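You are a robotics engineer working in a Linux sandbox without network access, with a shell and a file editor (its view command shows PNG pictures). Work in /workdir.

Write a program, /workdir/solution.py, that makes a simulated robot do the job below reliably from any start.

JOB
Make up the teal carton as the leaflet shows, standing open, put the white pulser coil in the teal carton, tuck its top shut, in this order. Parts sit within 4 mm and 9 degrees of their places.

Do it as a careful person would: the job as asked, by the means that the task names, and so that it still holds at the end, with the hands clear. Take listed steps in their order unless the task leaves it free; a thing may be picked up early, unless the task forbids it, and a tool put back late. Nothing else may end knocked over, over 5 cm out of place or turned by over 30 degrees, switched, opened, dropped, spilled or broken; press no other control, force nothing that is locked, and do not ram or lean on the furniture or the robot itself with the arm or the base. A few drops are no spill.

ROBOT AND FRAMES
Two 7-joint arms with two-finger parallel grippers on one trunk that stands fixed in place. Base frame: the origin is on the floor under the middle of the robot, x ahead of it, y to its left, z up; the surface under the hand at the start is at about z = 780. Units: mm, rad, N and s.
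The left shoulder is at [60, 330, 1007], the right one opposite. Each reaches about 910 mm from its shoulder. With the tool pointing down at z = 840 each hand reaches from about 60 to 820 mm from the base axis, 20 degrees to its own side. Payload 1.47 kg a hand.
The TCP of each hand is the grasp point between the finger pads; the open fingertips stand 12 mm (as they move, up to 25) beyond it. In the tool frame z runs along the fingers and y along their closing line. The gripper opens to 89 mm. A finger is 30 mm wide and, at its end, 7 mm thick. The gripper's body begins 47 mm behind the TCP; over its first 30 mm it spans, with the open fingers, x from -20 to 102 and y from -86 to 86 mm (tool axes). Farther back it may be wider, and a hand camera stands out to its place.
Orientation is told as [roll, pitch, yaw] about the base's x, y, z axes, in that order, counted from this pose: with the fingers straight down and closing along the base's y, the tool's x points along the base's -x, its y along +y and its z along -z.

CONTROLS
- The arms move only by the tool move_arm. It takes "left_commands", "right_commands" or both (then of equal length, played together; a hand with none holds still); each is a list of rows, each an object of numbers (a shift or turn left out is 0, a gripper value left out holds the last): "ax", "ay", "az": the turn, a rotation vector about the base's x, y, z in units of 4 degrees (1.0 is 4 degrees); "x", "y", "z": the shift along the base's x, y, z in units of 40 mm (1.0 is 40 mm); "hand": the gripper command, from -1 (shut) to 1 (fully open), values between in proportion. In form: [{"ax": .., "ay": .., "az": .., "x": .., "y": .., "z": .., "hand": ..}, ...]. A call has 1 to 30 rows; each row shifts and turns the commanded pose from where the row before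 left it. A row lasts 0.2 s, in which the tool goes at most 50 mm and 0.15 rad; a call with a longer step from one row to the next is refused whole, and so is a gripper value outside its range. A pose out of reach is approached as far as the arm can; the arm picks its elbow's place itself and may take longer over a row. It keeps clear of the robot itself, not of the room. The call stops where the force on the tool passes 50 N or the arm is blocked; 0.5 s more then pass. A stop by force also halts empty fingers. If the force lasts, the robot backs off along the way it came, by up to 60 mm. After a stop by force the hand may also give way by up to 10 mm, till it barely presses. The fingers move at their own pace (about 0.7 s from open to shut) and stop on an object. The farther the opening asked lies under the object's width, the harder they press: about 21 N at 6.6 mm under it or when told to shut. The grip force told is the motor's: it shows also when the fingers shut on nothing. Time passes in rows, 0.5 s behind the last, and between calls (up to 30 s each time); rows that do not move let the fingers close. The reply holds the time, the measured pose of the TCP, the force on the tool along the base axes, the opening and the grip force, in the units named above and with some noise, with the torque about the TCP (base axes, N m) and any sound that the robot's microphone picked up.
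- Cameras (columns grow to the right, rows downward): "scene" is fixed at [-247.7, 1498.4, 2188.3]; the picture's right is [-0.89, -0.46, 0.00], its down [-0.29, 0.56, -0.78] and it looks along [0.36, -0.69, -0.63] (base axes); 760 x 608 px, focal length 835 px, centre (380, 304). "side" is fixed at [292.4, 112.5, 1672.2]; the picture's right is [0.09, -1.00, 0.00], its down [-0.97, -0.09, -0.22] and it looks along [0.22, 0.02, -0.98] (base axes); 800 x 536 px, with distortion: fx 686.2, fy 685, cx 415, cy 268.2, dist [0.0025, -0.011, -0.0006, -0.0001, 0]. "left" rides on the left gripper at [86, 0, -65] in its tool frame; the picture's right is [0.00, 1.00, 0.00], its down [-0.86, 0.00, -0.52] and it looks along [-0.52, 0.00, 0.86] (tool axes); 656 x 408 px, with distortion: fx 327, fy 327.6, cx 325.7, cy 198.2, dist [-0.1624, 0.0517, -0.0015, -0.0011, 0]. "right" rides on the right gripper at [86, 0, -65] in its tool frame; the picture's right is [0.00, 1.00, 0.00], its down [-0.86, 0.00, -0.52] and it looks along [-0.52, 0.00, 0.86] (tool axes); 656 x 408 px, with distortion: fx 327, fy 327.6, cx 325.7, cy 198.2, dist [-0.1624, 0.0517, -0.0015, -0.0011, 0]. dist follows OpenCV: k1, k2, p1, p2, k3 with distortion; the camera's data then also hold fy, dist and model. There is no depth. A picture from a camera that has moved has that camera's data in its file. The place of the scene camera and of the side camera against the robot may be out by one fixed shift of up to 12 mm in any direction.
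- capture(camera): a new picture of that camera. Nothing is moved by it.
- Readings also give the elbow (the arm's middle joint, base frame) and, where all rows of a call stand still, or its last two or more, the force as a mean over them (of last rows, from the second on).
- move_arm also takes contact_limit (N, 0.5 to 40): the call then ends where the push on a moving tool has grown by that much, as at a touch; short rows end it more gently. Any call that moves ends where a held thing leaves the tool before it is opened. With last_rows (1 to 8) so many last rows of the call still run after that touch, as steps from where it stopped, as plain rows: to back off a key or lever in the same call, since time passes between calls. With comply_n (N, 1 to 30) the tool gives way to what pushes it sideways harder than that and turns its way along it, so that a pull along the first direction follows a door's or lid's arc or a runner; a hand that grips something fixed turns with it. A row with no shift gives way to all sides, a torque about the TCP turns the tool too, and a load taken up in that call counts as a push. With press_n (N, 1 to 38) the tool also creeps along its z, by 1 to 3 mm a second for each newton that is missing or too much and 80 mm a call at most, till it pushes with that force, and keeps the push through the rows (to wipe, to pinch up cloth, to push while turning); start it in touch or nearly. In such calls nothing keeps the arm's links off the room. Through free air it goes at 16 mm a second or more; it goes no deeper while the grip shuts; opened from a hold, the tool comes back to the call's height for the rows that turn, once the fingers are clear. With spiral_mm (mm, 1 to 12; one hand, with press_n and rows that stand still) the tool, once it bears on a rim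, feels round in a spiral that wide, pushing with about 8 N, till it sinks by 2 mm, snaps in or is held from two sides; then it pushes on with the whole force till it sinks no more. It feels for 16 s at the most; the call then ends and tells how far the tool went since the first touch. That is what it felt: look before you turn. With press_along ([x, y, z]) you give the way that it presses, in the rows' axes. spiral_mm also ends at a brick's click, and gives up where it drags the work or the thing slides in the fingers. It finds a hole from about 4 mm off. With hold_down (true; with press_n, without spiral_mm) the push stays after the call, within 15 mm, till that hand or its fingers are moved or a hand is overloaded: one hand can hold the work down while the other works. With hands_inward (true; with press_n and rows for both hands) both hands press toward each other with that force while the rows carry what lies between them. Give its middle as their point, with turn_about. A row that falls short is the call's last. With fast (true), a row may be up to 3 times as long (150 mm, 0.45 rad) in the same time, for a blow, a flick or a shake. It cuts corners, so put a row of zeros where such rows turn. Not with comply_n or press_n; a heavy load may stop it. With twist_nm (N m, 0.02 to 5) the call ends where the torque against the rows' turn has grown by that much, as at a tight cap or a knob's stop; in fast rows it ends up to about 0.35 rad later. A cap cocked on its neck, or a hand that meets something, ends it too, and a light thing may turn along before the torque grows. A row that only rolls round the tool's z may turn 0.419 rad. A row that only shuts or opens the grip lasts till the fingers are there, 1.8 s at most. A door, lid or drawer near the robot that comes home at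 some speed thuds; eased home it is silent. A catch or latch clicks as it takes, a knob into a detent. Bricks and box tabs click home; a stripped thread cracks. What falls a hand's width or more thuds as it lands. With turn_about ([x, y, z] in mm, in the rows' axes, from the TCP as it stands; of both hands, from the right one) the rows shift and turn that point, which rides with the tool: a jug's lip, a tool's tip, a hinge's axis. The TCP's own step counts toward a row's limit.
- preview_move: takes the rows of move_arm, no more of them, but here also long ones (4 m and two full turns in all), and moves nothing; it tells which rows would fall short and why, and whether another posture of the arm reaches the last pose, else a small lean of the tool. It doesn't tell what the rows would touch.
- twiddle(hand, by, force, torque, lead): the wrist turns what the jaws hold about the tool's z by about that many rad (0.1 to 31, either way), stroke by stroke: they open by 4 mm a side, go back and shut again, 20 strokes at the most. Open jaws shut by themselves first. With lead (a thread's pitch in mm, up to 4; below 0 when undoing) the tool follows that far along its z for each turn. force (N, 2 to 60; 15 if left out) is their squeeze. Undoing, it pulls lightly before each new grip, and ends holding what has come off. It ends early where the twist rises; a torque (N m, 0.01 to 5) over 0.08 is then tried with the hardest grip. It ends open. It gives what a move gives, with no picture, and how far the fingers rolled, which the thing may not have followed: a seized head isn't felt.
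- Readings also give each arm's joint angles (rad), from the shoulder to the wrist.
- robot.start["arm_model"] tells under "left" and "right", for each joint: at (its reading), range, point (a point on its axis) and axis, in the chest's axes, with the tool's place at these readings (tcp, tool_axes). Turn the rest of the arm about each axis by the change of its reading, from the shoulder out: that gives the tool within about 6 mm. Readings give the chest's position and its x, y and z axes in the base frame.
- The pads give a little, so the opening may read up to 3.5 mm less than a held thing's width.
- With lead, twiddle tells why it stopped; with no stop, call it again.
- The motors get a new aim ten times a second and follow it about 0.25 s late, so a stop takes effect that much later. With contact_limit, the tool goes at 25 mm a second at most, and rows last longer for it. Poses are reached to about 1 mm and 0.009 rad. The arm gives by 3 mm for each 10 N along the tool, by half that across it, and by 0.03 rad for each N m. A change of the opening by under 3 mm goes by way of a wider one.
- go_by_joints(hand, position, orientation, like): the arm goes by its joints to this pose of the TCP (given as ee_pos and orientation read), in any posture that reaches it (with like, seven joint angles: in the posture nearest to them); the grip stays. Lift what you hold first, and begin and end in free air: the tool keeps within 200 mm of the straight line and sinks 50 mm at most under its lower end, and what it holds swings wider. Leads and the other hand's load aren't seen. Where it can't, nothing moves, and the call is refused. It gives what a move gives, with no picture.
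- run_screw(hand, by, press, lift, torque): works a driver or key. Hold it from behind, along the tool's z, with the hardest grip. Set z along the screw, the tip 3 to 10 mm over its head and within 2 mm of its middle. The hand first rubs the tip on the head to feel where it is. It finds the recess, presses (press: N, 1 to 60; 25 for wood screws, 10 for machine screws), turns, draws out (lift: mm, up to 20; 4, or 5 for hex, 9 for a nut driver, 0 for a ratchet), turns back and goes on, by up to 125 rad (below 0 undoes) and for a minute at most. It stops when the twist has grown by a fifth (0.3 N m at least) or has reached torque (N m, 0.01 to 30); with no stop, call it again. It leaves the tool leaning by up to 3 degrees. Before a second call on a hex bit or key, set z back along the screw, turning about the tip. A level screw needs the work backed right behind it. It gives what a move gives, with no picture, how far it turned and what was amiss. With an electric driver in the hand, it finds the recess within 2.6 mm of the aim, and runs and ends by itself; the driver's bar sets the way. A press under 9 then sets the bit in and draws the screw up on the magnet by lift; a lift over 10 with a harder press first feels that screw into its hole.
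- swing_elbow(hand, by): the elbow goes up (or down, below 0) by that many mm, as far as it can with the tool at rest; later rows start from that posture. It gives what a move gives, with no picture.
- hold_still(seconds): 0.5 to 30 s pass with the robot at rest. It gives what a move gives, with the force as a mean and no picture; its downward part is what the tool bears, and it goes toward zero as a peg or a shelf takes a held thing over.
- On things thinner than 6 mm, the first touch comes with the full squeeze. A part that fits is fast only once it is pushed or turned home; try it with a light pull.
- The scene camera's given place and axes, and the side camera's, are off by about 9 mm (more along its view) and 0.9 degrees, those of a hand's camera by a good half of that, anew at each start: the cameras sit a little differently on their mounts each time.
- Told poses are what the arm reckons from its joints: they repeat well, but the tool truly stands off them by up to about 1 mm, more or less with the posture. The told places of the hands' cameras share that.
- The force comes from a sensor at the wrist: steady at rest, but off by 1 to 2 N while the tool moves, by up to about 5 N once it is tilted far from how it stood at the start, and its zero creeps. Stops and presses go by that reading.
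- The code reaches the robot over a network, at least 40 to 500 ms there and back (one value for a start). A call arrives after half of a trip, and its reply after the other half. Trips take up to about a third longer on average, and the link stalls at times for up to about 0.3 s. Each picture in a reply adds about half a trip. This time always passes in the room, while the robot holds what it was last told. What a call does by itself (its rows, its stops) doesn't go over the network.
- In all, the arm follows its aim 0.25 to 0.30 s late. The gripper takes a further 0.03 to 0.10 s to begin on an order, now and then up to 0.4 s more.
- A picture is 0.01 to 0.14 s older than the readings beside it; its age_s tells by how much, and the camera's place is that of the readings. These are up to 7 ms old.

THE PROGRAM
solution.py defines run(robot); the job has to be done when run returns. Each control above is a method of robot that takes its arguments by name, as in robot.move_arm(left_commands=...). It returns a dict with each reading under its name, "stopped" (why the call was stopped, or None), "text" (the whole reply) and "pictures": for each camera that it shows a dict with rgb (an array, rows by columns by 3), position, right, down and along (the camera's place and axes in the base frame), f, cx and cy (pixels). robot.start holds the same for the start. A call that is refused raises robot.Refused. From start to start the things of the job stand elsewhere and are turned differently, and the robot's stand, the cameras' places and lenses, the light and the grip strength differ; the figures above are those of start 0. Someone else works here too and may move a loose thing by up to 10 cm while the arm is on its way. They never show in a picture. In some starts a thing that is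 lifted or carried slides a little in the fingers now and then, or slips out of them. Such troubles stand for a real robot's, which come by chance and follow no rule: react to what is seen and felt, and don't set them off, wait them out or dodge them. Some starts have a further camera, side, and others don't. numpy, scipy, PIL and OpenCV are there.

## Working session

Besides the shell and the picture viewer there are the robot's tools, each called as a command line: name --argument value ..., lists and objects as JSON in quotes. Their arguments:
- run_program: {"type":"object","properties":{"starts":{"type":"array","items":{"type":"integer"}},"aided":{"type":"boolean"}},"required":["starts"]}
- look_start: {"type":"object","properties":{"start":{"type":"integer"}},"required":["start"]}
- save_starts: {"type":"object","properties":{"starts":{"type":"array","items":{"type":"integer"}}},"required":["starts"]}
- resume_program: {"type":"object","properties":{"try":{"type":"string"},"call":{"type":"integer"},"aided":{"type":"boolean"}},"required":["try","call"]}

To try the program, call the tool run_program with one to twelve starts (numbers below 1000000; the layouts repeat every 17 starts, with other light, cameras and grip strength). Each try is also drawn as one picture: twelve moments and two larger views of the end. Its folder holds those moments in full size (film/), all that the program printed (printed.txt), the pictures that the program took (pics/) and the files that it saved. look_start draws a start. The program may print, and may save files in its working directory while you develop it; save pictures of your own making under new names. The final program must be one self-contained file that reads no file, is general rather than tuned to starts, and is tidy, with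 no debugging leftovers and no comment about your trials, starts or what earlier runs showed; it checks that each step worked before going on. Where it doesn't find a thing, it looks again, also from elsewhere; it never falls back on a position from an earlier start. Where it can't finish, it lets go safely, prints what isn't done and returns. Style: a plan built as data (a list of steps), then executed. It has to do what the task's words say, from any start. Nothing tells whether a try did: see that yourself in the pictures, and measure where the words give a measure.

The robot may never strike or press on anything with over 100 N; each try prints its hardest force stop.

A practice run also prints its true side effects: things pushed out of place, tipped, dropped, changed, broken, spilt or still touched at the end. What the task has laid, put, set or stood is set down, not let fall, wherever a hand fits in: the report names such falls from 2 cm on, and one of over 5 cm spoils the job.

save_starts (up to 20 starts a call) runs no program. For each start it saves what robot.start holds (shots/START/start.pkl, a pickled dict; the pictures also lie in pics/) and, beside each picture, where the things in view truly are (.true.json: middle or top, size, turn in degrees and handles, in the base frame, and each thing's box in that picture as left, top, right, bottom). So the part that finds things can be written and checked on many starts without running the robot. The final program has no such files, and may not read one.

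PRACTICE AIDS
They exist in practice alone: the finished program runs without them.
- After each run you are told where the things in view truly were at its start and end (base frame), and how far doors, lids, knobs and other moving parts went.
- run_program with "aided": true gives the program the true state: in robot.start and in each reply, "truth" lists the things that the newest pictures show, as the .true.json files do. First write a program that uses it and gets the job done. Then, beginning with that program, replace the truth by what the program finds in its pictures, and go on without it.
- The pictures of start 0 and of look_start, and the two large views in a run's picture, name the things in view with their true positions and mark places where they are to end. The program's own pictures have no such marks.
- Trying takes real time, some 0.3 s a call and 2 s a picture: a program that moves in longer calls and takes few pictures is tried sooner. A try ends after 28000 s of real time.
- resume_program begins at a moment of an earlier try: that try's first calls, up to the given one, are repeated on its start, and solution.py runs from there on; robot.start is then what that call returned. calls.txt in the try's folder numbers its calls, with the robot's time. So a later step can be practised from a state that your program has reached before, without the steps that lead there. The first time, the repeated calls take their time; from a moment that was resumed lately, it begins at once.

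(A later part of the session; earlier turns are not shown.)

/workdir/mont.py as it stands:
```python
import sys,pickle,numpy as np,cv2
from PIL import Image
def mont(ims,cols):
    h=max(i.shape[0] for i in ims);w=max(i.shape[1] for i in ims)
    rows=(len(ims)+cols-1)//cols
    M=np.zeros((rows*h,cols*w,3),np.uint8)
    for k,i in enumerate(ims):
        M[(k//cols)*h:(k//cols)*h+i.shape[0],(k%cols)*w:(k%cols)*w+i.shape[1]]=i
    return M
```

```bash
cd /workdir && sed -n 281,530p src/d_job.py; cat src/e_plan.py src/z_dev.py
```

```text
    def let_go(self):
        """Open the left hand and draw it out level, from under the lid."""
        left = self.left
        left.load = 0
        left.grip(62)
        T = pose(left.aim[:3, :3], [*left.aim[:2, 3], (self.carton.K @ STEADY)[2, 3]])
        out = self.carton.K[:3, 2]
        left.hover(T, shift(T, 22 * out), shift(T, 45 * out + 8 * Z), step=8)

    def sight_standing(self):
        """Measure the free carton with both cameras; returns the two views."""
        K = self.carton.K
        views = [self.left.look(shift(K @ STEADY, 30 * Z - 135 * (K @ STEADY)[:3, 2])),
                 self.right.look(tips(K @ ENDS["top"], across(away=10), (0, 10, 75), self.right.opening))]
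        carton, share = fit(views, self.carton, (4, 1, 4, 0.5, 5, 0.5))
        if share < 0.5:
            raise Setback("the carton does not stand where it was put")
        self.carton = carton
        return views

    def steady(self):
        left = self.left
        self.sight_standing()
        T = self.carton.K @ STEADY
        out = self.carton.K[:3, 2]
        left.hover((shift(T, 45 * out + 10 * Z), 62))
        left.move(shift(T, 18 * out), T, step=10)
        self.take_hold(STEADY)
        self.inspect("top", (1.5, 1, 3, 1, 1, 1))

    # ------------------------------------------------------------ the flaps of one end

    def trace(self, *stops, step):
        """Lead the right hand's fingertips through stops of lean, x, z, opening and finger."""
        self.right.move(*[tips(self.E @ CLEAR, across(lean), (x, 0, z), gap, finger)
                          for lean, x, z, gap, finger in stops], step=step, turn=0.08)

    def crease(self, end):
        """Take the tuck between the fingers and swing the lid back under it, which bends the tuck in."""
        arm, hinge = self.right, np.array([-HALF, 0, 0.5])
        E = self.E @ CLEAR
        arm.hover(tips(E, across(), hinge + 75 * Z, 16))
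        arm.move(tips(E, across(), hinge + 45 * Z, 16), step=10)
        arm.grip(6.5)
        path = ((-12, 8, 6), (-25, 15, 6), (-38, 22, 6), (-50, 27, 5), (-61, 30, 3))
        arm.move(*[tips(E, across(lean), hinge + rot(Y, lid) @ Z * LID - across(lean) @ (0, aside, 2), 6.5, -1)
                   for lid, lean, aside in path], step=5)
        arm.grip(16)
        arm.back_off(50, step=8)
        self.carton = folds(arm.look(tips(E, across(), (-45, -15, 85), 16)), self.carton, end)

    def lay_back(self):
        """Bend the top lid far back, out of the coil's and the fingers' way."""
        self.trace((22, -8, 60, 6.5, -1), (22, -12, 20, 6.5, -1), step=20)
        self.trace((22, -28, 12, 6.5, -1), (10, -38, 6, 6.5, -1), (-2, -43, 0.3, 6.5, -1), step=4)
        self.link.wait(2)
        self.trace((10, -38, 6, 6.5, -1), (22, -22, 16, 6.5, -1), (10, -10, 65, 16, -1), step=10)
        self.carton = replace(self.carton, top=(-60, *self.carton.top[1:]))

    def pinch_flaps(self):
        """Sweep both bottom dust flaps inward at once, and press them flat."""
        arm, E = self.right, self.E
        arm.hover(tips(E, ALONG, (3, 0, 60), 58))
        arm.move(tips(E, ALONG, (3, 0, 9), 58), step=15)
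        arm.grip(8)
        arm.move(tips(E, ALONG, (3, 0, 3), 8), tips(E, ALONG, (3, 0, 0.8), 8), step=4)
        self.link.wait(2)
        arm.hover(tips(E, ALONG, (3, 0, 65), 8), step=15)
        self.carton = replace(self.carton, bottom=(*self.carton.bottom[:2], 60))

    def push_flaps(self):
        """Fold the top dust flaps one by one with a corner of the shut fingers."""
        arm = self.right

        def corner(away, y, z, side):
            R = across(away=away)
            return tips(self.E, R, np.array([2, y, z]) + side * 15 * R[:, 0], 8)

        arm.hover(corner(0, 28, 45, 1), step=20)
        arm.move(corner(0, 28, 14, 1), step=10)
        arm.move(corner(0, 16, 11, 1), corner(0, 8, 6, 1), corner(0, 3, 0, 1), step=3)
        self.link.wait(1)
        arm.move(corner(0, 3, 35, 1), corner(35, -28, 32, -1), step=20)
        arm.move(corner(35, -28, 16, -1), step=6)
        arm.move(corner(35, -18, 13, -1), corner(35, -11, 7, -1), corner(35, -8, -1.5, -1), step=3)
        self.link.wait(2)
        arm.hover(corner(35, -8, 30, -1), tips(self.E, across(), (0, 0, 65), 8), step=15)
        self.carton = replace(self.carton, top=(*self.carton.top[:2], 60))

    def sight_lid(self, end):
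        """The angles of an end's lid and tuck."""
        view = self.inspect(end)[0]
        self.carton = folds(view, self.carton, end, range(90, -91, -4), (0, 70, ENTRY))
        return getattr(self.carton, end)[:2]

    def bring_lid_over(self):
        """One finger lifts the lid along its arc and tips it over while the other holds the dust flaps down."""
        self.trace((-4, -74, 58, 86, -1), step=25)
        self.right.grip(86)
        self.trace((-4, -74, -2, 86, -1), step=10)
        self.trace((-3, -63.8, 2.5, 79, -1), (-2, -60.5, 11, 79, -1), (0, -54.5, 19, 71, -1),
                   (0, -43.5, 26, 58, -1), (4, -26, 28, 42, -1), (12, 14, 3, 42, 1), step=5)
        self.trace((15, 14, 3, 30.5, 1), step=2.5)
        self.trace((13, -4, 22, 30.5, -1), (10, 0, 16.5, 34, -1), (3, -1, 10.8, 34, -1), step=4)

    def aim_tuck(self, end):
        """One finger holds the lid while the other bends the tuck, little by little, till it points
        at the slot behind the wall; tells whether it does."""
        arm = self.right
        doubt = np.r_[1.5, 1, 1, 1, 1, 1, 2, 0, 0, 0, 0]
        doubt[FOLDS[end]] = 5, 15
        guess = replace(self.carton, **{end: (65, getattr(self.carton, end)[1], 80)})
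        self.carton = fit([arm.look()], guess, doubt, reach=10)[0]
        self.E = self.carton.K @ ENDS[end]
        self.trace((3, -1.3, 10.8, 29, -1), (3, -1.3, 10.8, 25, -1), (11.5, 23, 5.8, 28.5, 1), step=3)
        for _ in range(9):
            tuck = cut_edges(arm.look(), self.E)[1]
            if tuck > ENTRY - 2:
                break
            arm.grip(arm.opening - np.clip((ENTRY - tuck) / 4.5, 0.8, 2.5))
        return abs(tuck - ENTRY) < 6.5

    def dip_tuck(self):
        """Take the finger off the tuck, and lower the lid till the tuck is in the slot."""
        arm = self.right
        x = apply(inv(self.E) @ arm.pose, (0, arm.gap / 2, finger_length(arm.gap)))[0] + 2
        self.trace(*[(lean, x + out, z, arm.opening, 1) for lean, out, z in ((11, 0, 5.8), (10, 0, 2.4), (2.5, 1, 2.4))],
                   step=1.5)

    def unbend(self):
        """Lead the lid back by the tuck's edge, and push that edge outward: the tuck opens again."""
        self.trace((5, 26, 12, 30, 1), (0, 26, 50, 30, 1), (0, 33, 45, 6.5, -1), (0, 33, 3, 6.5, -1), step=10)
        path = ((0, 20, 3), (0, 12, 8), (0, 3.5, 21), (3, -12.7, 30), (8, -31, 30), (12, -45, 23),
                (15, -53, 13.5), (15, -65, 20.5))
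        self.trace(*[(lean, x + 7, z, 6.5, -1) for lean, x, z in path], step=5)
        self.link.wait(1)
        self.trace((15, -50, 25, 6.5, -1), (5, -35, 65, 6.5, -1), step=10)

    def tuck(self, end):
        lid, _ = self.sight_lid(end)
        if lid < 70:
            if lid > -5:
                self.unbend()
            self.bring_lid_over()
            if not self.aim_tuck(end):
                self.unbend()
                self.carton = replace(self.carton, **{end: (-45, 70, 60)})
                raise Setback("the tuck does not point at the slot")
            self.dip_tuck()
        gap = self.right.opening
        self.trace((3, 4, 4.5, gap, -1), (0, 7, 0.8, gap, -1), step=2)
        self.trace((0, 8, 60, gap, -1), step=15)
        self.carton = replace(self.carton, **{end: (90, ENTRY, 90)})
        lid, tuck = self.sight_lid(end)
        if lid < 84 or tuck < 45:
            raise Setback("the lid is not tucked in")
        self.carton = replace(self.carton, **{end: (90, ENTRY, 90)})

    # ------------------------------------------------------------ the coil

    def coil_grips(self, middles, toward_lid):
        """Ways to take the coil by its sides, as yaw and lean, and the room that each leaves
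        beside a carton standing at each of these places."""
        def distance(points, others):
            return np.linalg.norm((points[:, None] - others)[..., :2], axis=2).min(0)

        first = wrap(heading(self.coil[:3, 0]) + 30, 180) - 30
        ways, rooms = [(yaw, lean) for lean in (0, -12) for yaw in (first, first + 180) if yaw < 175], []
        for yaw, lean in ways:
            T = pose(rot(Z, yaw) @ rot(Y, lean) @ down(0), self.coil[:3, 3])
            fingers = apply(T, [(0, y, 0) for y in (-38, -15, 15, 38)])
            body = apply(T, [(102, 0, -62), (60, 0, -62), (0, 60, -62), (0, -60, -62)])
            room = np.minimum(distance(fingers, middles) - 50,
                              distance(np.r_[fingers, body], middles + 45 * toward_lid) - 44)
            clear = self.table.at(self.table.to_tall, body).min() - 8
            rooms.append(np.minimum(room, min(2 * clear, 20)) + 0.4 * lean - 0.01 * abs(yaw + 70))
        return ways, np.array(rooms)

    def pick_coil(self):
        arm = self.right
        arm.hover(shift(arm.aim, 25 * Z))
        ways, rooms = self.coil_grips(self.carton.K[None, :3, 3], -self.carton.K[:3, 0])
        yaw, self.lean = ways[rooms.argmax()]
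        R = rot(Z, yaw) @ rot(Y, self.lean) @ down(0)
        floor = self.coil[:3, 3] - PIN_TOP * Z
        self.turn_to(yaw, tips(BASE, R, floor + 110 * Z, 40))
        for height, slack in ((50, 8), (9, 2.5)):
            stopped = arm.attempt(tips(BASE, R, floor + height * Z, 40), step=12, contact_limit=4 if height < 20 else 40)
            score, F = spot_coil(arm.look(), self.coil, 30)[0]
            off = inv(self.coil) @ F
            if score < (0.07 if np.linalg.norm(off[:3, 3]) < slack else 0.14):
                arm.hover(shift(arm.aim, 90 * Z))
                self.turn_to(0, pose(down(0), arm.aim[:3, 3] + 40 * Z))
                self.find_coil()
                raise Setback("the coil has been moved")
            self.coil = F
            floor = F[:3, 3] - PIN_TOP * Z
            if stopped or np.linalg.norm(off[:3, 3]) > slack or abs(wrap(heading(off[:3, 0]), 180)) > 10:
                arm.hover(shift(arm.aim, 70 * Z))
                raise Setback("the coil is not between the fingers")
        arm.grip(14)
        if abs(arm.gap - COIL_WIDE) > 3:
            raise Setback("the fingers have missed the coil")
        arm.load = COIL_WIDE - 1
        arm.hover(shift(arm.aim, 30 * Z), shift(arm.aim, 85 * Z))

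    def turn_to(self, yaw, waypoint):
        """Bring the right hand to a waypoint, turning the way that its wrist allows."""
        arm, T = self.right, waypoint[0] if isinstance(waypoint, tuple) else waypoint
        now = wrap(heading(arm.aim[:3, 0]) - 30) + 30
        between = [pose(down((now + yaw) / 2), (arm.aim + T)[:3, 3] / 2)] if abs(now - yaw) > 150 else []
        arm.hover(*between, waypoint)

    def put_coil(self):
        arm, E = self.right, self.carton.K @ ENDS["top"]
        R = across(away=self.lean)
        self.turn_to(heading(E[:3, 1]), tips(E, R, (0, 0, 55), COIL_WIDE)[0])
        pins = pose(p=apply(arm.pose, finger_length(COIL_WIDE) * Z) + (PIN_TOP - 9) * Z)
        score, F = spot_coil(arm.look(), pins, 12)[0]
        if arm.gap < COIL_WIDE - 4:
            raise Setback("the coil is not in the fingers", "give up")
        slid = E[:3, 1] @ (F - pins)[:3, 3] * (score > 0.08)
        for height in (30, 20):
            arm.hover(tips(E, R, (0, -slid, height), COIL_WIDE)[0], step=15)
        arm.attempt(tips(E, R, (0, -slid, -4.5), COIL_WIDE)[0], step=4, contact_limit=3)
        arm.load = 0
        arm.grip(COIL_WIDE + 4)
        arm.hover(shift(arm.aim, 25 * Z), shift(arm.aim, 70 * Z), step=8)
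        view = arm.look(tips(E, across(), (0, -58, 62), arm.opening))
        score, F = spot_coil(view, pose(p=E[:3, 3] * (1, 1, 0) + (TABLE + PIN_TOP + 2) * Z), 12)[0]
        self.coil = F
        if score < 0.08:
            raise Setback("the coil is not seen in the carton", "give up")

    def finish(self):
        self.let_go()
        self.sight_standing()
        self.right.hover(shift(self.right.aim, 60 * Z))

    def clear_hands(self):
        arm = self.right
        if not arm.load:
            arm.attempt(shift(arm.pose, 60 * Z), step=15)

    def give_up(self):
        pass


# ---------------------------------------------------------------- the plan

Step = namedtuple("Step", "name action arguments", defaults=((),))

PLAN = [
    Step("find the blank", Job.find_blank),
    Step("survey the table", Job.survey),
    Step("measure the blank", Job.sight_blank),
    Step("open the blank", Job.open_blank),
    Step("lift the carton", Job.lift_tube),
    Step("square the carton", Job.square),
    Step("crease the bottom tuck", Job.crease, ("bottom",)),
    Step("fold the bottom dust flaps", Job.pinch_flaps),
    Step("tuck the bottom shut", Job.tuck, ("bottom",)),
    Step("turn the carton over", Job.turn_over),
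    Step("crease the top tuck", Job.crease, ("top",)),
    Step("lay the top lid back", Job.lay_back),
    Step("stand the carton", Job.stand),
    Step("pick up the coil", Job.pick_coil),
    Step("put the coil in", Job.put_coil),
    Step("steady the carton", Job.steady),
    Step("fold the top dust flaps", Job.push_flaps),
    Step("tuck the top shut", Job.tuck, ("top",)),
    Step("let go", Job.finish),
]
TRIES = 3


def execute(job, index=0):
    names = [step.name for step in PLAN]
    failures = Counter()
    while index < len(PLAN):
        step = PLAN[index]
        try:
            step.action(job, *step.arguments)
            index += 1
        except Setback as setback:
            print(f"{step.name}: {setback}")
            failures[index] += 1
            if failures[index] >= TRIES or setback.back_to == "give up":
                job.give_up()
                print("Not done:", ", ".join(names[index:]))
                return
            job.clear_hands()
            index = names.index(setback.back_to or step.name)
    print("The coil is in the carton, and the carton is shut.")


def run(robot):
    execute(Job(robot))


# ======== dev overlay
import pickle,base64,sys
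np.set_printoptions(precision=1,suppress=True,linewidth=170)
#PARTS
LOG=[]
DEV=dict(calls=0,tag='',n=0,truth=None,line='',job=None)
def err(K,T): D=inv(T)@K;return np.r_[D[:3,3],np.degrees(rotvec(D[:3,:3]))]
def note(*a): DEV['line']+=' '+' '.join(f'{x:.1f}' if isinstance(x,float) else str(x) for x in a)
class Spy:
    def __init__(s,robot): s.r=robot;s.start=robot.start;s.Refused=robot.Refused
    def __getattr__(s,n):
        def f(**k):
            DEV['calls']+=1;o=getattr(s.r,n)(**k)
            if n=='capture':
                j=DEV['job'];DEV['truth']=o.get('truth');DEV['n']+=1
                pickle.dump(dict(pic=o['pictures'][k['camera']],truth=o.get('truth'),left=j.left.pose,right=j.right.pose,side=k['camera'],gaps=(j.left.gap,j.right.gap),mount=getattr(j,k['camera']).mount.copy(),carton=j.carton and vars(j.carton)),open(f"d_{DEV['calls']:04d}_{DEV['tag']}.pkl",'wb'))
            elif o.get('stopped') and 'held thing' not in o['stopped'] and DEV['tag']!='stand':note('<'+o['stopped'][:60]+'>')
            if n=='move_arm' and np.linalg.norm(o['right_moment'])>.25 and np.linalg.norm(o['right_contact_force'])>2.5 and DEV['tag'] not in('push_flaps','survey'):note(f"M{np.linalg.norm(o['right_moment']):.2f}@{DEV['calls']}")
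            LOG.append((DEV['calls'],DEV['tag'],n,k,{a:b for a,b in o.items() if a not in('pictures','truth')}))
            return o
        return f
def angles(end,keys='L T D1 D2'):
    p=parts(DEV['truth']);return '/'.join(f"{p[end[0].upper()+k]['now']:.0f}" if end[0].upper()+k in p else '-' for k in keys.split())
_fit=fit
def fit(views,carton,doubt,calibrate=None,reach=16):
    c,q=_fit(views,carton,doubt,calibrate,reach);p=parts(DEV['truth']);K=true_pose(p)
    if VERBOSE and reach!=5 and K is not None:note(f'q{q:.2f}',err(c.K,K).round(1).tolist().__str__().replace(' ',''),f"S{c.corner:.0f}/{p['S']['now'] if 'S' in p else -1:.0f}")
    elif reach!=5 and (q<.55 or K is not None and c.corner>30 and abs(err(c.K,K)[:3]).max()>2.2):note(f'q{q:.2f}',err(c.K,K).round(0).astype(int) if K is not None else '')
    return c,q
def wrap_step(step):
    def action(job,*a):
        DEV['tag']=step.action.__name__+''.join(x[0] for x in a)
        pickle.dump((DEV['calls'],step.name,{k:(vars(v) if k in('carton','table') and v else v) for k,v in vars(job).items() if k not in('link','left','right','views')},[{k:v for k,v in vars(x).items() if k!='link'} for x in(job.left,job.right)]),open(f"state_{DEV['calls']:04d}_{DEV['tag']}.pkl",'wb'))
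        c0=DEV['calls']
        try:
            r=step.action(job,*a);n=step.action.__name__
            if n=='survey':note('spot',job.spot[:2,3],round(heading(job.spot[:3,0])),'mount',job.right.mount[:3])
            if n=='crease':note('saw %.0f/%.0f'%getattr(job.carton,a[0])[:2],'true',angles(a[0],'L T'))
            if n=='feel':note(apply(inv(job.carton.K@ENDS[a[0]]),job.E[:3,3])[[0,2]])
            if n=='tuck':note(angles(a[0]))
            if n in('put_coil','finish','pick_coil','survey') and 'coil' in parts(DEV['truth']):
                c=parts(DEV['truth'])['coil'];K=true_pose(parts(DEV['truth']))
                if n=='put_coil' and K is not None:note('in K',apply(inv(K),c['centre']),wrap(c['yaw']-heading(K[:3,0]),90).round(),c['tilt'],'seen',apply(inv(K),job.coil[:3,3])[[0,2]],angles('top'),angles('bottom'))
                elif n!='finish':note('coil err',job.coil[:2,3]-c['centre'][:2])
            return r
        finally:
            if DEV['line']:print(f"{c0} {DEV['tag']}:{DEV['line']}");DEV['line']=''
            if STOP==DEV['tag']:raise SystemExit
    return step._replace(action=action)
_ce=cut_edges
def cut_edges(v,E):
    a=_ce(v,E);note(f"{a[1]:.0f}({angles(DEV['tag'][-1],'T')})");return a
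_sl=Job.sight_lid
def sight_lid(s,end):
    a=_sl(s,end);note(f"lid{a[0]:.0f}({angles(end,'L')})");return a
Job.sight_lid=sight_lid
_att=Arm.attempt
def attempt(s,*w,**o):
    r=_att(s,*w,**o)
    if r=='it fell short':
        T=w[-1][0] if isinstance(w[-1],tuple) else w[-1];note('short',T[:3,3].round(),round(heading(T[:3,0])),(s.pose-T)[:3,3].round(),np.array(s.read('joint angles')))
    return r
Arm.attempt=attempt
VERBOSE,PEEK,STOP,STATE=0,0,'',None
#OPTIONS
PLAN=[wrap_step(s) for s in PLAN]
def run(robot):
    resumed=STATE and robot.start['clock']>0
    if resumed:robot.start.setdefault('pictures',{})
    job=DEV['job']=Job(Spy(robot));index=0;DEV['truth']=robot.start.get('truth')
    if resumed:
        DEV['calls'],name,state,arms=pickle.loads(__import__('zlib').decompress(base64.b64decode(STATE)));index=[s.name for s in PLAN].index(name)
        for k,v in state.items():
            if k=='carton' and v:v=Carton(**v)
            if k=='table' and v:t=TableMap.__new__(TableMap);vars(t).update(v);v=t
            setattr(job,k,v)
        for a,d in zip((job.left,job.right),arms):vars(a).update(d)
    try:execute(job,index)
    except SystemExit:pass
    finally:pickle.dump(LOG,open('log.pkl','wb'))
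    print('calls',DEV['calls'],'t',round(job.link.reading['clock']))
```

```bash
cd /workdir && cat mk.py ed.py vt.py x_job.py
```

```text
#!/usr/bin/env python3
# mk.py [final] [OPT=val ...] [resume=RUN:tag]
import sys,glob,base64,zlib,pickle,numpy as np
s=''.join(open(f'src/{f}.py').read() for f in('a_geom','b_arm','c_see','d_job','e_plan'))
if 'final' not in sys.argv:
    x=open('x_job.py').read();opts=''
    for a in sys.argv[1:]:
        k,v=a.split('=',1)
        if k=='resume':
            run,tag=v.split(':');f=sorted(glob.glob(f'runs/{run}*/state_*{tag}.pkl'))[0];d=pickle.load(open(f,'rb'))
            t=d[2].get('table')
            if t:
                for n in('to_edge','to_tall'):t[n]=np.minimum(t[n],130).round().astype(np.float32)
            opts+=f'STATE={base64.b64encode(zlib.compress(pickle.dumps(d),9))!r}\n';print(f,'call',d[0])
        elif k=='extra':s+=open(v).read()
        else:opts+=f'{k}={v!r}\n' if k=='STOP' else f'{k}={v}\n'
    s+=open('src/z_dev.py').read().replace('#PARTS',x[x.index('SHORT='):x.index('def holder_grip')]).replace('#OPTIONS',opts)
compile(s,'s','exec');open('solution.py','w').write(s)
class Ed:
    def __init__(s,f): s.p=f'/workdir/src/{f}.py';s.s=open(s.p).read()
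    def rep(s,a,b):
        assert s.s.count(a)==1,(s.s.count(a),a);s.s=s.s.replace(a,b);return s
    def cut(s,a,b,new):
        i=s.s.index(a);j=s.s.index(b,i+1) if b else len(s.s);s.s=s.s[:i]+new+s.s[j:];return s
    def save(s): open(s.p,'w').write(s.s)
# offline vision helpers
import json,glob,os,sys,time
from mont import *
for f in ('a_geom','b_arm','c_see','d_job'):exec(compile(open(f'/workdir/src/{f}.py').read(),f,'exec'))
np.set_printoptions(precision=1,suppress=True,linewidth=150)
src=open('/workdir/x_job.py').read();exec(src[src.index('SHORT='):src.index('def holder_grip')])
def shot(n,cam):
    d=pickle.load(open(f'shots/{n}/start.pkl','rb'));tr=[]
    for c in ('left','right','scene'):tr+=json.load(open(f'shots/{n}/pics/000_{c}.true.json'))['things']
    return View(d['pictures'][cam],np.zeros(6)),tr
def saved(run,tag):
    o=[]
    for f in sorted(glob.glob(f'runs/{run}*/d_*_{tag}.pkl')):
        d=pickle.load(open(f,'rb'));d['name']=f[5:].replace('/d_',' ').replace('_start',':')[:-4];o.append(d)
    return o
def trueW(tr):
    g=parts(tr)['G'];R=rot(Z,g['yaw']+180);p=np.array(g['top'])+R@[-22,20.55,0];p[2]=TABLE;return pose(R,p)
def u8(im): 
    im=np.clip(im,0,255).astype(np.uint8);return np.ascontiguousarray(np.dstack([im]*3) if im.ndim==2 else im)
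def label(im,t): cv2.putText(im,str(t),(2,12),0,.45,(255,255,0),1);return im
def show(ims,cols): Image.fromarray(mont(ims,cols)).save('v/a.png')
def draw(v,c,half=110,sc=2):
    o=Outline(v,c);cs=c.panels()[0];px=o.pixels(cs);aim,ok=o.seek(cs,3) if len(px) else (px,[])
    m=v.project(c.K[:3,3]).round().astype(int);im=cv2.copyMakeBorder(u8(v.rgb),half,half,half,half,0);m=np.clip(m,0,np.array(v.size)-1)
    im=cv2.resize(im[m[1]:m[1]+2*half,m[0]:m[0]+2*half],None,fx=sc,fy=sc,interpolation=cv2.INTER_CUBIC)
    f=lambda p:tuple(int(round(x)) for x in ((p-m+half+.5)*sc-.5))
    for p,a,k in zip(px,aim,ok):cv2.circle(im,f(p),1,(255,0,0) if not k else (255,255,0),-1)
    return im
def err(K,T): D=inv(T)@K;return np.r_[D[:3,3],np.degrees(rotvec(D[:3,:3]))]
def trueC(tr):
    p=parts(tr);K=true_pose(p);g=lambda k:p[k]['now'] if k in p else 0
    return None if K is None else Carton(K,p['S']['now'] if 'S' in p else 90,(g('TL'),g('TT'),(g('TD1')+g('TD2'))/2),(g('BL'),g('BT'),(g('BD1')+g('BD2'))/2))
def V(d): return View(d['pic'],d['mount'].copy())
def C(d): return Carton(**d['carton'])
np.set_printoptions(precision=1,suppress=True,linewidth=150)
import pickle
SHORT={'side panel':'S','top lid':'TL','top tuck':'TT','bottom lid':'BL','bottom tuck':'BT','bottom label-side dust flap':'BD2','bottom far-side dust flap':'BD1','top label-side dust flap':'TD2','top far-side dust flap':'TD1','white pulser coil':'coil','blank rest':'rest'}
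def parts(T):
    o={}
    for t in T or []:
        n=SHORT.get(t['name'])
        if t['name']=='teal carton':n='C' if 'centre' in t else 'G'
        if n:o[n]=t
    return o
def true_pose(p):
    S=np.radians(p['S']['now'] if 'S' in p else 90);s,c=22*np.sin(S),22*np.cos(S)
    KP={'BL':(s,-22.5,c),'TL':(-s,22.5,-c),'BD1':(0,-21.55,22),'BD2':(0,-21.55,-22),'TD1':(0,21.55,22),'TD2':(0,21.55,-22)}
    n=[k for k in KP if k in p]
    if len(n)<3:return None
    A=np.array([KP[k] for k in n],float);B=np.array([p[k]['pivot'] for k in n],float)
    A2=list(A-A.mean(0));B2=list(B-B.mean(0))
    R=Rotation.align_vectors(B2,A2)[0].as_matrix()
    for k in n:
        ax=np.array(p[k]['axis']);m=Z if k[1]=='L' else np.array([s,0,c])/22
        A2.append(m*60);B2.append(ax*60*np.sign(ax@R@m))
    R=Rotation.align_vectors(B2,A2)[0].as_matrix()
    return pose(R,B.mean(0)-R@A.mean(0))
def holder_grip(pitch,tip):
    return tips(BASE,rot(X,-pitch)@frame(-Z,Y),tip,SIDE)[0]
GRIP=holder_grip(15,(0,-2,-4));STEADY=holder_grip(25,(0,-2,9))
OVER=frame(-Z,-X)
def across(lean): return frame(rot(Y,lean)@-Z,Y)
PICKING=[0.3,0.15,0.05,2.0,0.0,1.0,1.95];WORKING=[0.7,0.2,0,1.6,0,1.3,0.5]
class J:
    def __init__(s,robot):
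        s.link=Link(robot);s.left=Arm(s.link,'left');s.right=Arm(s.link,'right');s.n=0
    def see(s,arm,tag,keys=''):
        r=s.link.robot.capture(camera=arm.side);p=parts(r['truth']);s.n+=1
        pickle.dump(dict(pic=r['pictures'][arm.side],truth=r['truth'],left=s.left.pose,right=s.right.pose,side=arm.side,gaps=(s.left.gap,s.right.gap)),open(f"d_{int(s.link.reading['clock']*10):04d}_{tag}.pkl",'wb'))
        if keys:print(tag,' '.join(f"{k}={p[k]['now']:.0f}" for k in keys.split() if k in p),'g',s.left.gap,s.right.gap,'Fz',s.right.force[2])
        s.p=p;return true_pose(p)
    def survey(s):
        t=parts(s.link.reading['truth']);g=t['G'];R=rot(Z,g['yaw']+180);p=np.array(g['top'])+R@[-22,20.55,0];p[2]=TABLE
        s.W=W=pose(R,p);c=np.array(t['coil']['centre']);s.coil=c
        best=-1e9;box=np.array(t0['pivot']) if (t0:=next((q for q in s.link.reading['truth'] if q['name']=='back box flap'),None)) else p-[0,340,0]
        rest=apply(W,[(x,y,0) for x in(-40,0,45) for y in(-22,22)])
        for yaw in(-5,12,22):
          for x in range(470,590,10):
            for y in range(-120,111,10):
                q=np.array([x,y,TABLE]);R=rot(Z,yaw);L=(rest-q)@R
                lane=np.hypot(np.maximum(abs(L[:,0])-55,0),np.maximum(abs(L[:,1]-90)-70,0)).min()
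                lc=(c-q)@R;lanec=np.hypot(max(abs(lc[0])-55,0),max(abs(lc[1]-90)-70,0))
                d=min(np.linalg.norm(q-c)-100,0)+min(np.linalg.norm(q+R@[60,0,0]-c)-100,0)*.3+min(lanec-25,0)+min(np.linalg.norm(q-rest,axis=1).min()-75,0)*2+min(y-box[1]-190,0)*2+min(lane-8,0)*2-.03*np.linalg.norm(q-[520,p[1]-120,790])-abs(yaw-12)*.1
                if d>best:best,s.spot,s.yaw=d,q,yaw
        print('spot',s.spot,s.yaw,round(best))
        s.right.hover(pose(down(180),(430,p[1]-200,1020)));s.see(s.right,'overview')
        s.right.swing(pose(down(0),(400,-300,1100)),WORKING)
        h=heading(W[:3,1])
        def view(hd,lean,spin):
            R=rot(Z,hd)@rot(Y,lean)@rot(X,spin)@down(0);return pose(R,p+[0,0,18]-R@[25,0,115])
        s.left.swing(shift(view(-90,0,0),[-50,0,100]),PICKING[:6]+[-1.2])
        for i,v in enumerate(((-90,-18,0),(0,-15,0),(h,15,0),(h,-15,0))):
            s.left.hover(view(*v));s.see(s.left,f'blank{i}')
    def open(s):
        a,W=s.left,s.W
        def near(x,z,lean): return tips(W,rot(Y,-lean)@down(90),(x,0,z),OPEN,-1)
        def mid(x,z,lean,gap):
            R=rot(Y,-lean)@down(90);return tips(W,R,np.array([x,0,z])+10.5*R[:,2],gap)
        a.hover(near(-48,110,12),near(-48,40,12));s.see(a,'blankclose')
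        a.move(near(-48,8,12),near(-40,8,12),step=5)
        a.move(near(-40,8,3.5),near(-40,10,-2.5),turn=.03)
        a.grip(37)
        a.attempt(mid(26,58.5,8,37),step=30,turn=.1)
        a.attempt(mid(18.8,54.6,22,37),step=10)
        s.link.wait(1)
        a.move(mid(19,50,22,48),mid(17,46,20,58),mid(14,44,12,68),mid(14,44,0,76),step=10,turn=.05)
        s.link.wait(1)
        K=W@pose(p=(14,0,39))
        a.hover((shift(K@GRIP,[0,0,30]),76),shift(K@GRIP,[0,0,70]));s.K=s.see(a,'tube','S')
    def take(s):
        a=s.left;K=pose(s.W[:3,:3],s.K[:3,3])
        a.move(shift(K@GRIP,[0,0,25]),K@GRIP,step=15);a.grip(38)
        a.move(shift(a.aim,[0,0,40]),step=10);s.see(a,'lifted','S')
        s.station=Ks=pose(rot(Z,s.yaw)@rot(X,-90),s.spot+[0,0,170])
        a.hover(shift(a.aim,[0,0,50]),Ks@GRIP);s.see(a,'held')
    def nominal(s): return s.left.pose@inv(GRIP)
    def square(s):
        w,h=s.right,s.left
        N=s.nominal();E=N@ENDS['bottom']
        w.hover(tips(E,OVER,(3,0,130),60),tips(E,OVER,(3,0,75),60));K=s.see(w,'station0','S')
        w.hover(tips(E,across(-10),(10,0,80),60));s.see(w,'station1')
        w.hover(tips(E,across(20),(0,10,80),60));s.see(w,'station2')
        w.hover(tips(E,rot(Y,-20)@OVER,(0,0,80),60));s.see(w,'station3')
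        w.hover(tips(E,OVER,(3,0,75),60))
        for i in range(3):
            N=s.nominal();D=inv(N)@K;print('off',D[:3,3],np.degrees(rotvec(D[:3,:3])))
            E=shift(N,N[:3,:3]@(D[:3,3]*[0,1,1]))@ENDS['bottom']
            w.move(tips(E,OVER,(0,0,30),60),tips(E,OVER,(0,0,-8),44)[0],step=15)
            w.grip(43);h.grip(52)
            w.move(tips(N@ENDS['bottom'],OVER,(0,0,-8),44)[0],step=2)
            h.grip(38);w.grip(58)
            w.hover(tips(E,OVER,(3,0,75),58),step=20);K=s.see(w,'squared','S')
            if abs(s.p['S']['now']-90)<1.5:break
        s.K=K;D=inv(s.nominal())@K;print('off',D[:3,3],np.degrees(rotvec(D[:3,:3])))
    def go(s,*stops,step):
        s.right.move(*[tips(s.E,across(l),(x,0,z),g,f) for l,x,z,g,f in stops],step=step,turn=.08)
    def edge(s):
        w=s.right;return apply(inv(s.E)@w.pose,(0,w.gap/2,finger_length(w.gap)))
    def settle(s,x,z,within=.3,lean=10):
        w=s.right
        for i in range(5):
            w.hover(tips(s.E,across(lean),(x,0,z),w.gap,1)[0],step=4);e=s.edge()-(x,0,z)
            if abs(e[0])<within and abs(e[2])<2*within:break
        return i
    def feel(s,end):
        w=s.right;s.E=s.K@ENDS[end]
        def touch(start,way,stiff,lean):
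            s.settle(*start,.5,lean);F0=w.force;d=s.E[:3,:3]@way
            for i in range(12):
                w.move(shift(w.aim,d*1.0),step=2);F=(F0-w.force)@d
                if F>1.3:break
            s.link.wait(.5);F=(F0-w.force)@d
            p=s.edge()-np.array(way)*F/stiff;print('feel',i,p.round(2),round(F,2));return p
        s.go((10,14,60,24,1),(10,20,25,24,1),step=25);w.grip(24);w.aim=w.pose
        s.E=s.E@pose(p=(0,0,touch((20,3.5),-Z,2.1,10)[2]-.6))
        s.go((10,20,3,24,1),(0,26,3,24,1),step=5)
        s.E=s.E@pose(p=(touch((26,-3.2),-X,1.7,0)[0]-23,0,0))
        s.go((0,26,-3,24,1),(5,26,10,24,1),(10,14,60,24,1),step=15)
    def dust(s,end):
        w=s.right;E=s.E;e=end[0].upper()
        w.hover(tips(E,OVER,(3,0,60),58))
        w.move(tips(E,OVER,(3,0,9),58),step=15);w.grip(8)
        w.move(tips(E,OVER,(3,0,2),8),tips(E,OVER,(3,0,-.3),8),step=4)
        s.link.wait(2)
        w.hover(tips(E,OVER,(3,0,75),8),step=15);return s.see(w,end+'dust',f'{e}D1 {e}D2 {e}L {e}T S')
    def prefold(s,end):
        w=s.right;s.E=E=s.K@ENDS[end];e=end[0].upper();hinge=np.array([-22,0,.5])
        w.hover(tips(E,across(0),(-22,0,75),16))
        w.move(tips(E,across(0),hinge+45*Z,16),step=10);w.grip(6.5)
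        path=[]
        for lid,lean,aside,back in((-12,8,6,2),(-25,15,6,2),(-38,22,6,2),(-50,27,5,2),(-61,30,3,2)):
            R=across(lean);path.append(tips(E,R,hinge+rot(Y,lid)@Z*LID-R@[0,aside,back],6.5,-1))
        w.move(*path,step=5);w.grip(16)
        w.back_off(50,step=8);s.see(w,end+'prefold',f'{e}L {e}T')
        if end=='top':
            s.go((22,-8,60,6.5,-1),(22,-12,20,6.5,-1),step=20)
            s.go((22,-28,12,6.5,-1),(10,-38,6,6.5,-1),(-2,-43,.3,6.5,-1),step=4);s.link.wait(2);s.see(w,'lidback','TL TT')
            s.go((10,-38,6,6.5,-1),(22,-22,16,6.5,-1),(10,-10,65,6.5,-1),step=10);s.see(w,'lidrest','TL TT')
    def close(s,end):
        w=s.right;e=end[0].upper();go=s.go
        go((6,14,60,86,1),step=25);w.grip(86);w.aim=w.pose;go((6,14,3,86,1),step=8);go((15,14,3,30.5,1),step=3);s.see(w,end+'over',f'{e}L {e}T')
        go((13,-4,22,30.5,-1),(10,0,16.5,34,-1),(3,-1,10.8,34,-1),step=4);go((3,-1.3,10.8,29,-1),(3,-1.5,10.8,24,-1),step=2);w.grip(24);s.see(w,end+'V',f'{e}L {e}T S')
        w.clicked=False;log=''
        for x in np.arange(21.4,18,-.55):
            n=s.settle(x,6.2,.35);F0=w.force[2]
            w.move(shift(w.aim,s.E[:3,2]*(1.5-s.edge()[2])),step=1.5);F=w.force[2]-F0
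            p=parts(s.link.robot.capture(camera='right')['truth']);log+=f" {x:.1f}({n}){s.edge()[[0,2]]}:{p[e+'L']['now']:.0f}/{p[e+'T']['now'] if e+'T' in p else 0:.0f}/{F:.1f}"
            if F<1.3:break
            w.move(shift(w.aim,s.E[:3,2]*4.7),step=3)
        go((10,25,2,24,1),(3,5,4,24,-1),(0,6,1,24,-1),step=2)
        print(log,w.gap,w.clicked,w.force)
        go((0,8,75,24,-1),step=15);s.see(w,end+'shut',f'{e}L {e}T S {e}D2')
        if not w.clicked or s.p[e+'T']['now']<80:raise Setback('no click')
    def flip(s):
        h,w=s.left,s.right;E=s.K@ENDS['bottom']
        w.hover(tips(E,OVER,(0,0,60),60));w.move(tips(E,OVER,(0,0,-9),44)[0],step=15)
        w.grip(41);h.grip(56);w.move(tips(h.pose@inv(STEADY)@ENDS['bottom'],OVER,(0,0,-9),44)[0],step=4,turn=.05)
        h.grip(38);w.grip(58);w.back_off(80);s.K=s.see(w,'regripped','S BL');s.grip=inv(s.K)@h.pose;print('grip err',(s.grip-STEADY)[:3,3],h.gap)
        s.up=pose(rot(Z,s.yaw)@frame(Y,-X),s.spot+[0,0,170])
        w.hover(shift(w.aim,[0,-120,50]))
        h.hover(h.aim@pose(rot(Z,90)),s.up@s.grip)
        w.hover(tips(s.up@ENDS['top'],across(0),(-22,0,85),16));s.K=s.see(w,'flipped','S BL');s.grip=inv(s.K)@h.pose
    def stand(s):
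        h=s.left;K=shift(s.up,[0,0,23-170]);T=K@s.grip
        s.right.hover(tips(s.up@ENDS['top'],across(0),(0,60,80),16))
        h.hover(shift(T,[0,0,25]));h.move(shift(T,[0,0,5]),step=10)
        h.attempt(shift(T,[0,0,-5]),step=1,contact_limit=2.5);print('down',(h.pose-T)[:3,3],h.force)
        h.grip(62);h.back_off(45,step=15);s.see(h,'stoodleft');h.hover(shift(h.aim,-h.aim[:3,2]*90+[0,0,30]))
        s.right.hover(tips(K@ENDS['top'],across(0),(0,0,70),16));s.K=s.see(s.right,'stood','TL TT TD1 TD2 BL');s.diff(K)
    def diff(s,K): D=inv(K)@s.K;print('  moved',D[:3,3],np.degrees(rotvec(D[:3,:3])))
    def spread(s):
        w=s.right;K=s.K;E=K@ENDS['top']
        w.move(tips(E,OVER,(0,0,5),16),step=15)
        w.move(*[tips(E,OVER,(0,0,5),g) for g in(22,28,34,40,46,52)]);s.see(w,'spreading','TD1 TD2');s.link.wait(1)
        w.hover(tips(E,OVER,(0,0,25),40),tips(E,OVER,(0,0,70),40),step=10);s.K=s.see(w,'spread','TD1 TD2 TL TT');s.diff(K)
    def sweep(s,lean=35):
        w=s.right;E=s.E
        def corner(l,y,z,side):
            R=rot(X,-l)@across(0);return tips(E,R,np.array([2,y,z])-side*15*R[:,0],8)
        w.hover(corner(0,28,45,-1),step=20);w.move(corner(0,28,14,-1),step=10)
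        w.move(corner(0,16,11,-1),corner(0,8,6,-1),corner(0,3,0,-1),step=3);s.link.wait(1)
        w.move(corner(0,3,35,-1),corner(lean,-28,32,1),step=20)
        w.move(corner(lean,-28,16,1),step=6)
        w.move(corner(lean,-18,13,1),corner(lean,-11,7,1),corner(lean,-8,-1.5,1),step=3);s.link.wait(2)
        w.hover(corner(lean,-8,30,1),tips(E,across(0),(0,0,70),16),step=15);s.see(w,'topdust','TD1 TD2 TL')
    def coil_in(s):
        w=s.right;c=s.coil*[1,1,0]+[0,0,TABLE]
        for i in range(3):
            w.hover(shift(w.aim,[0,0,20]),tips(BASE,down(0),c+[0,0,110],60));s.see(w,'coilfar');t=s.p['coil'];c=np.array(t['centre'])*[1,1,0]+[0,0,TABLE]
            R=down(wrap(t['yaw']+90+45,180)-45)
            w.hover(tips(BASE,R,c+[0,0,50],60));s.see(w,'coilnear')
            w.attempt(tips(BASE,R,c+[0,0,9],60),step=10,contact_limit=4);s.see(w,'coilat')
            if np.linalg.norm((s.p['coil']['centre']-c)[:2])<3:break
        w.grip(14);print('coil gap',w.gap);E=s.K@ENDS['top']
        w.hover(shift(w.aim,[0,0,30]),shift(w.aim,[0,0,105]),tips(E,across(0),(0,0,65),22.7)[0]);s.see(w,'coilheld','TD1')
        w.hover(tips(E,across(0),(0,0,30),22.7)[0],step=15);w.hover(tips(E,across(0),(0,0,20),22.7)[0],step=15)
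        print(w.attempt(tips(E,across(0),(0,0,-7),22.7)[0],step=4,contact_limit=3),w.force);s.see(w,'coilin','TD1 TD2 TL TT')
        w.grip(27);K=s.K
        w.hover(tips(E,across(0),(0,0,20),27),tips(E,across(0),(0,0,70),27),step=8);s.K=s.see(w,'coilput','TD1 TD2 TL TT');s.diff(K);s.coilrep()
    def coilrep(s):
        c=s.p.get('coil')
        if c:print('  coil in K',apply(inv(s.K),c['centre']),wrap(c['yaw']-heading(s.K[:3,0]),180).round(),c['tilt'])
    def steady(s):
        h=s.left;T=s.K@STEADY;K=s.K
        h.hover((shift(T,-T[:3,2]*50),62));s.see(h,'steadyleft');h.move(T,step=10);h.grip(40);print('steady',h.gap,h.force)
        s.K=s.see(s.right,'steadied');s.diff(K)
def run(robot):
    s=J(robot)
    try:steps(s)
    except Setback as e:print('SETBACK',e,[l for l in s.link.reading['text'].split('\n') if 'row' in l]);import traceback;print([f.name+str(f.lineno) for f in traceback.extract_tb(e.__traceback__)][2:4])
def steps(s):
    s.survey();s.open();s.take();s.square();s.prefold('bottom');s.feel('bottom');s.dust('bottom');s.close('bottom');s.flip();s.prefold('top');s.stand();s.coil_in()
    s.steady();s.feel('top');s.sweep();s.close('top')
    s.left.grip(62);s.left.back_off(60);s.see(s.left,'endleft','TL BL');s.coilrep()
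```

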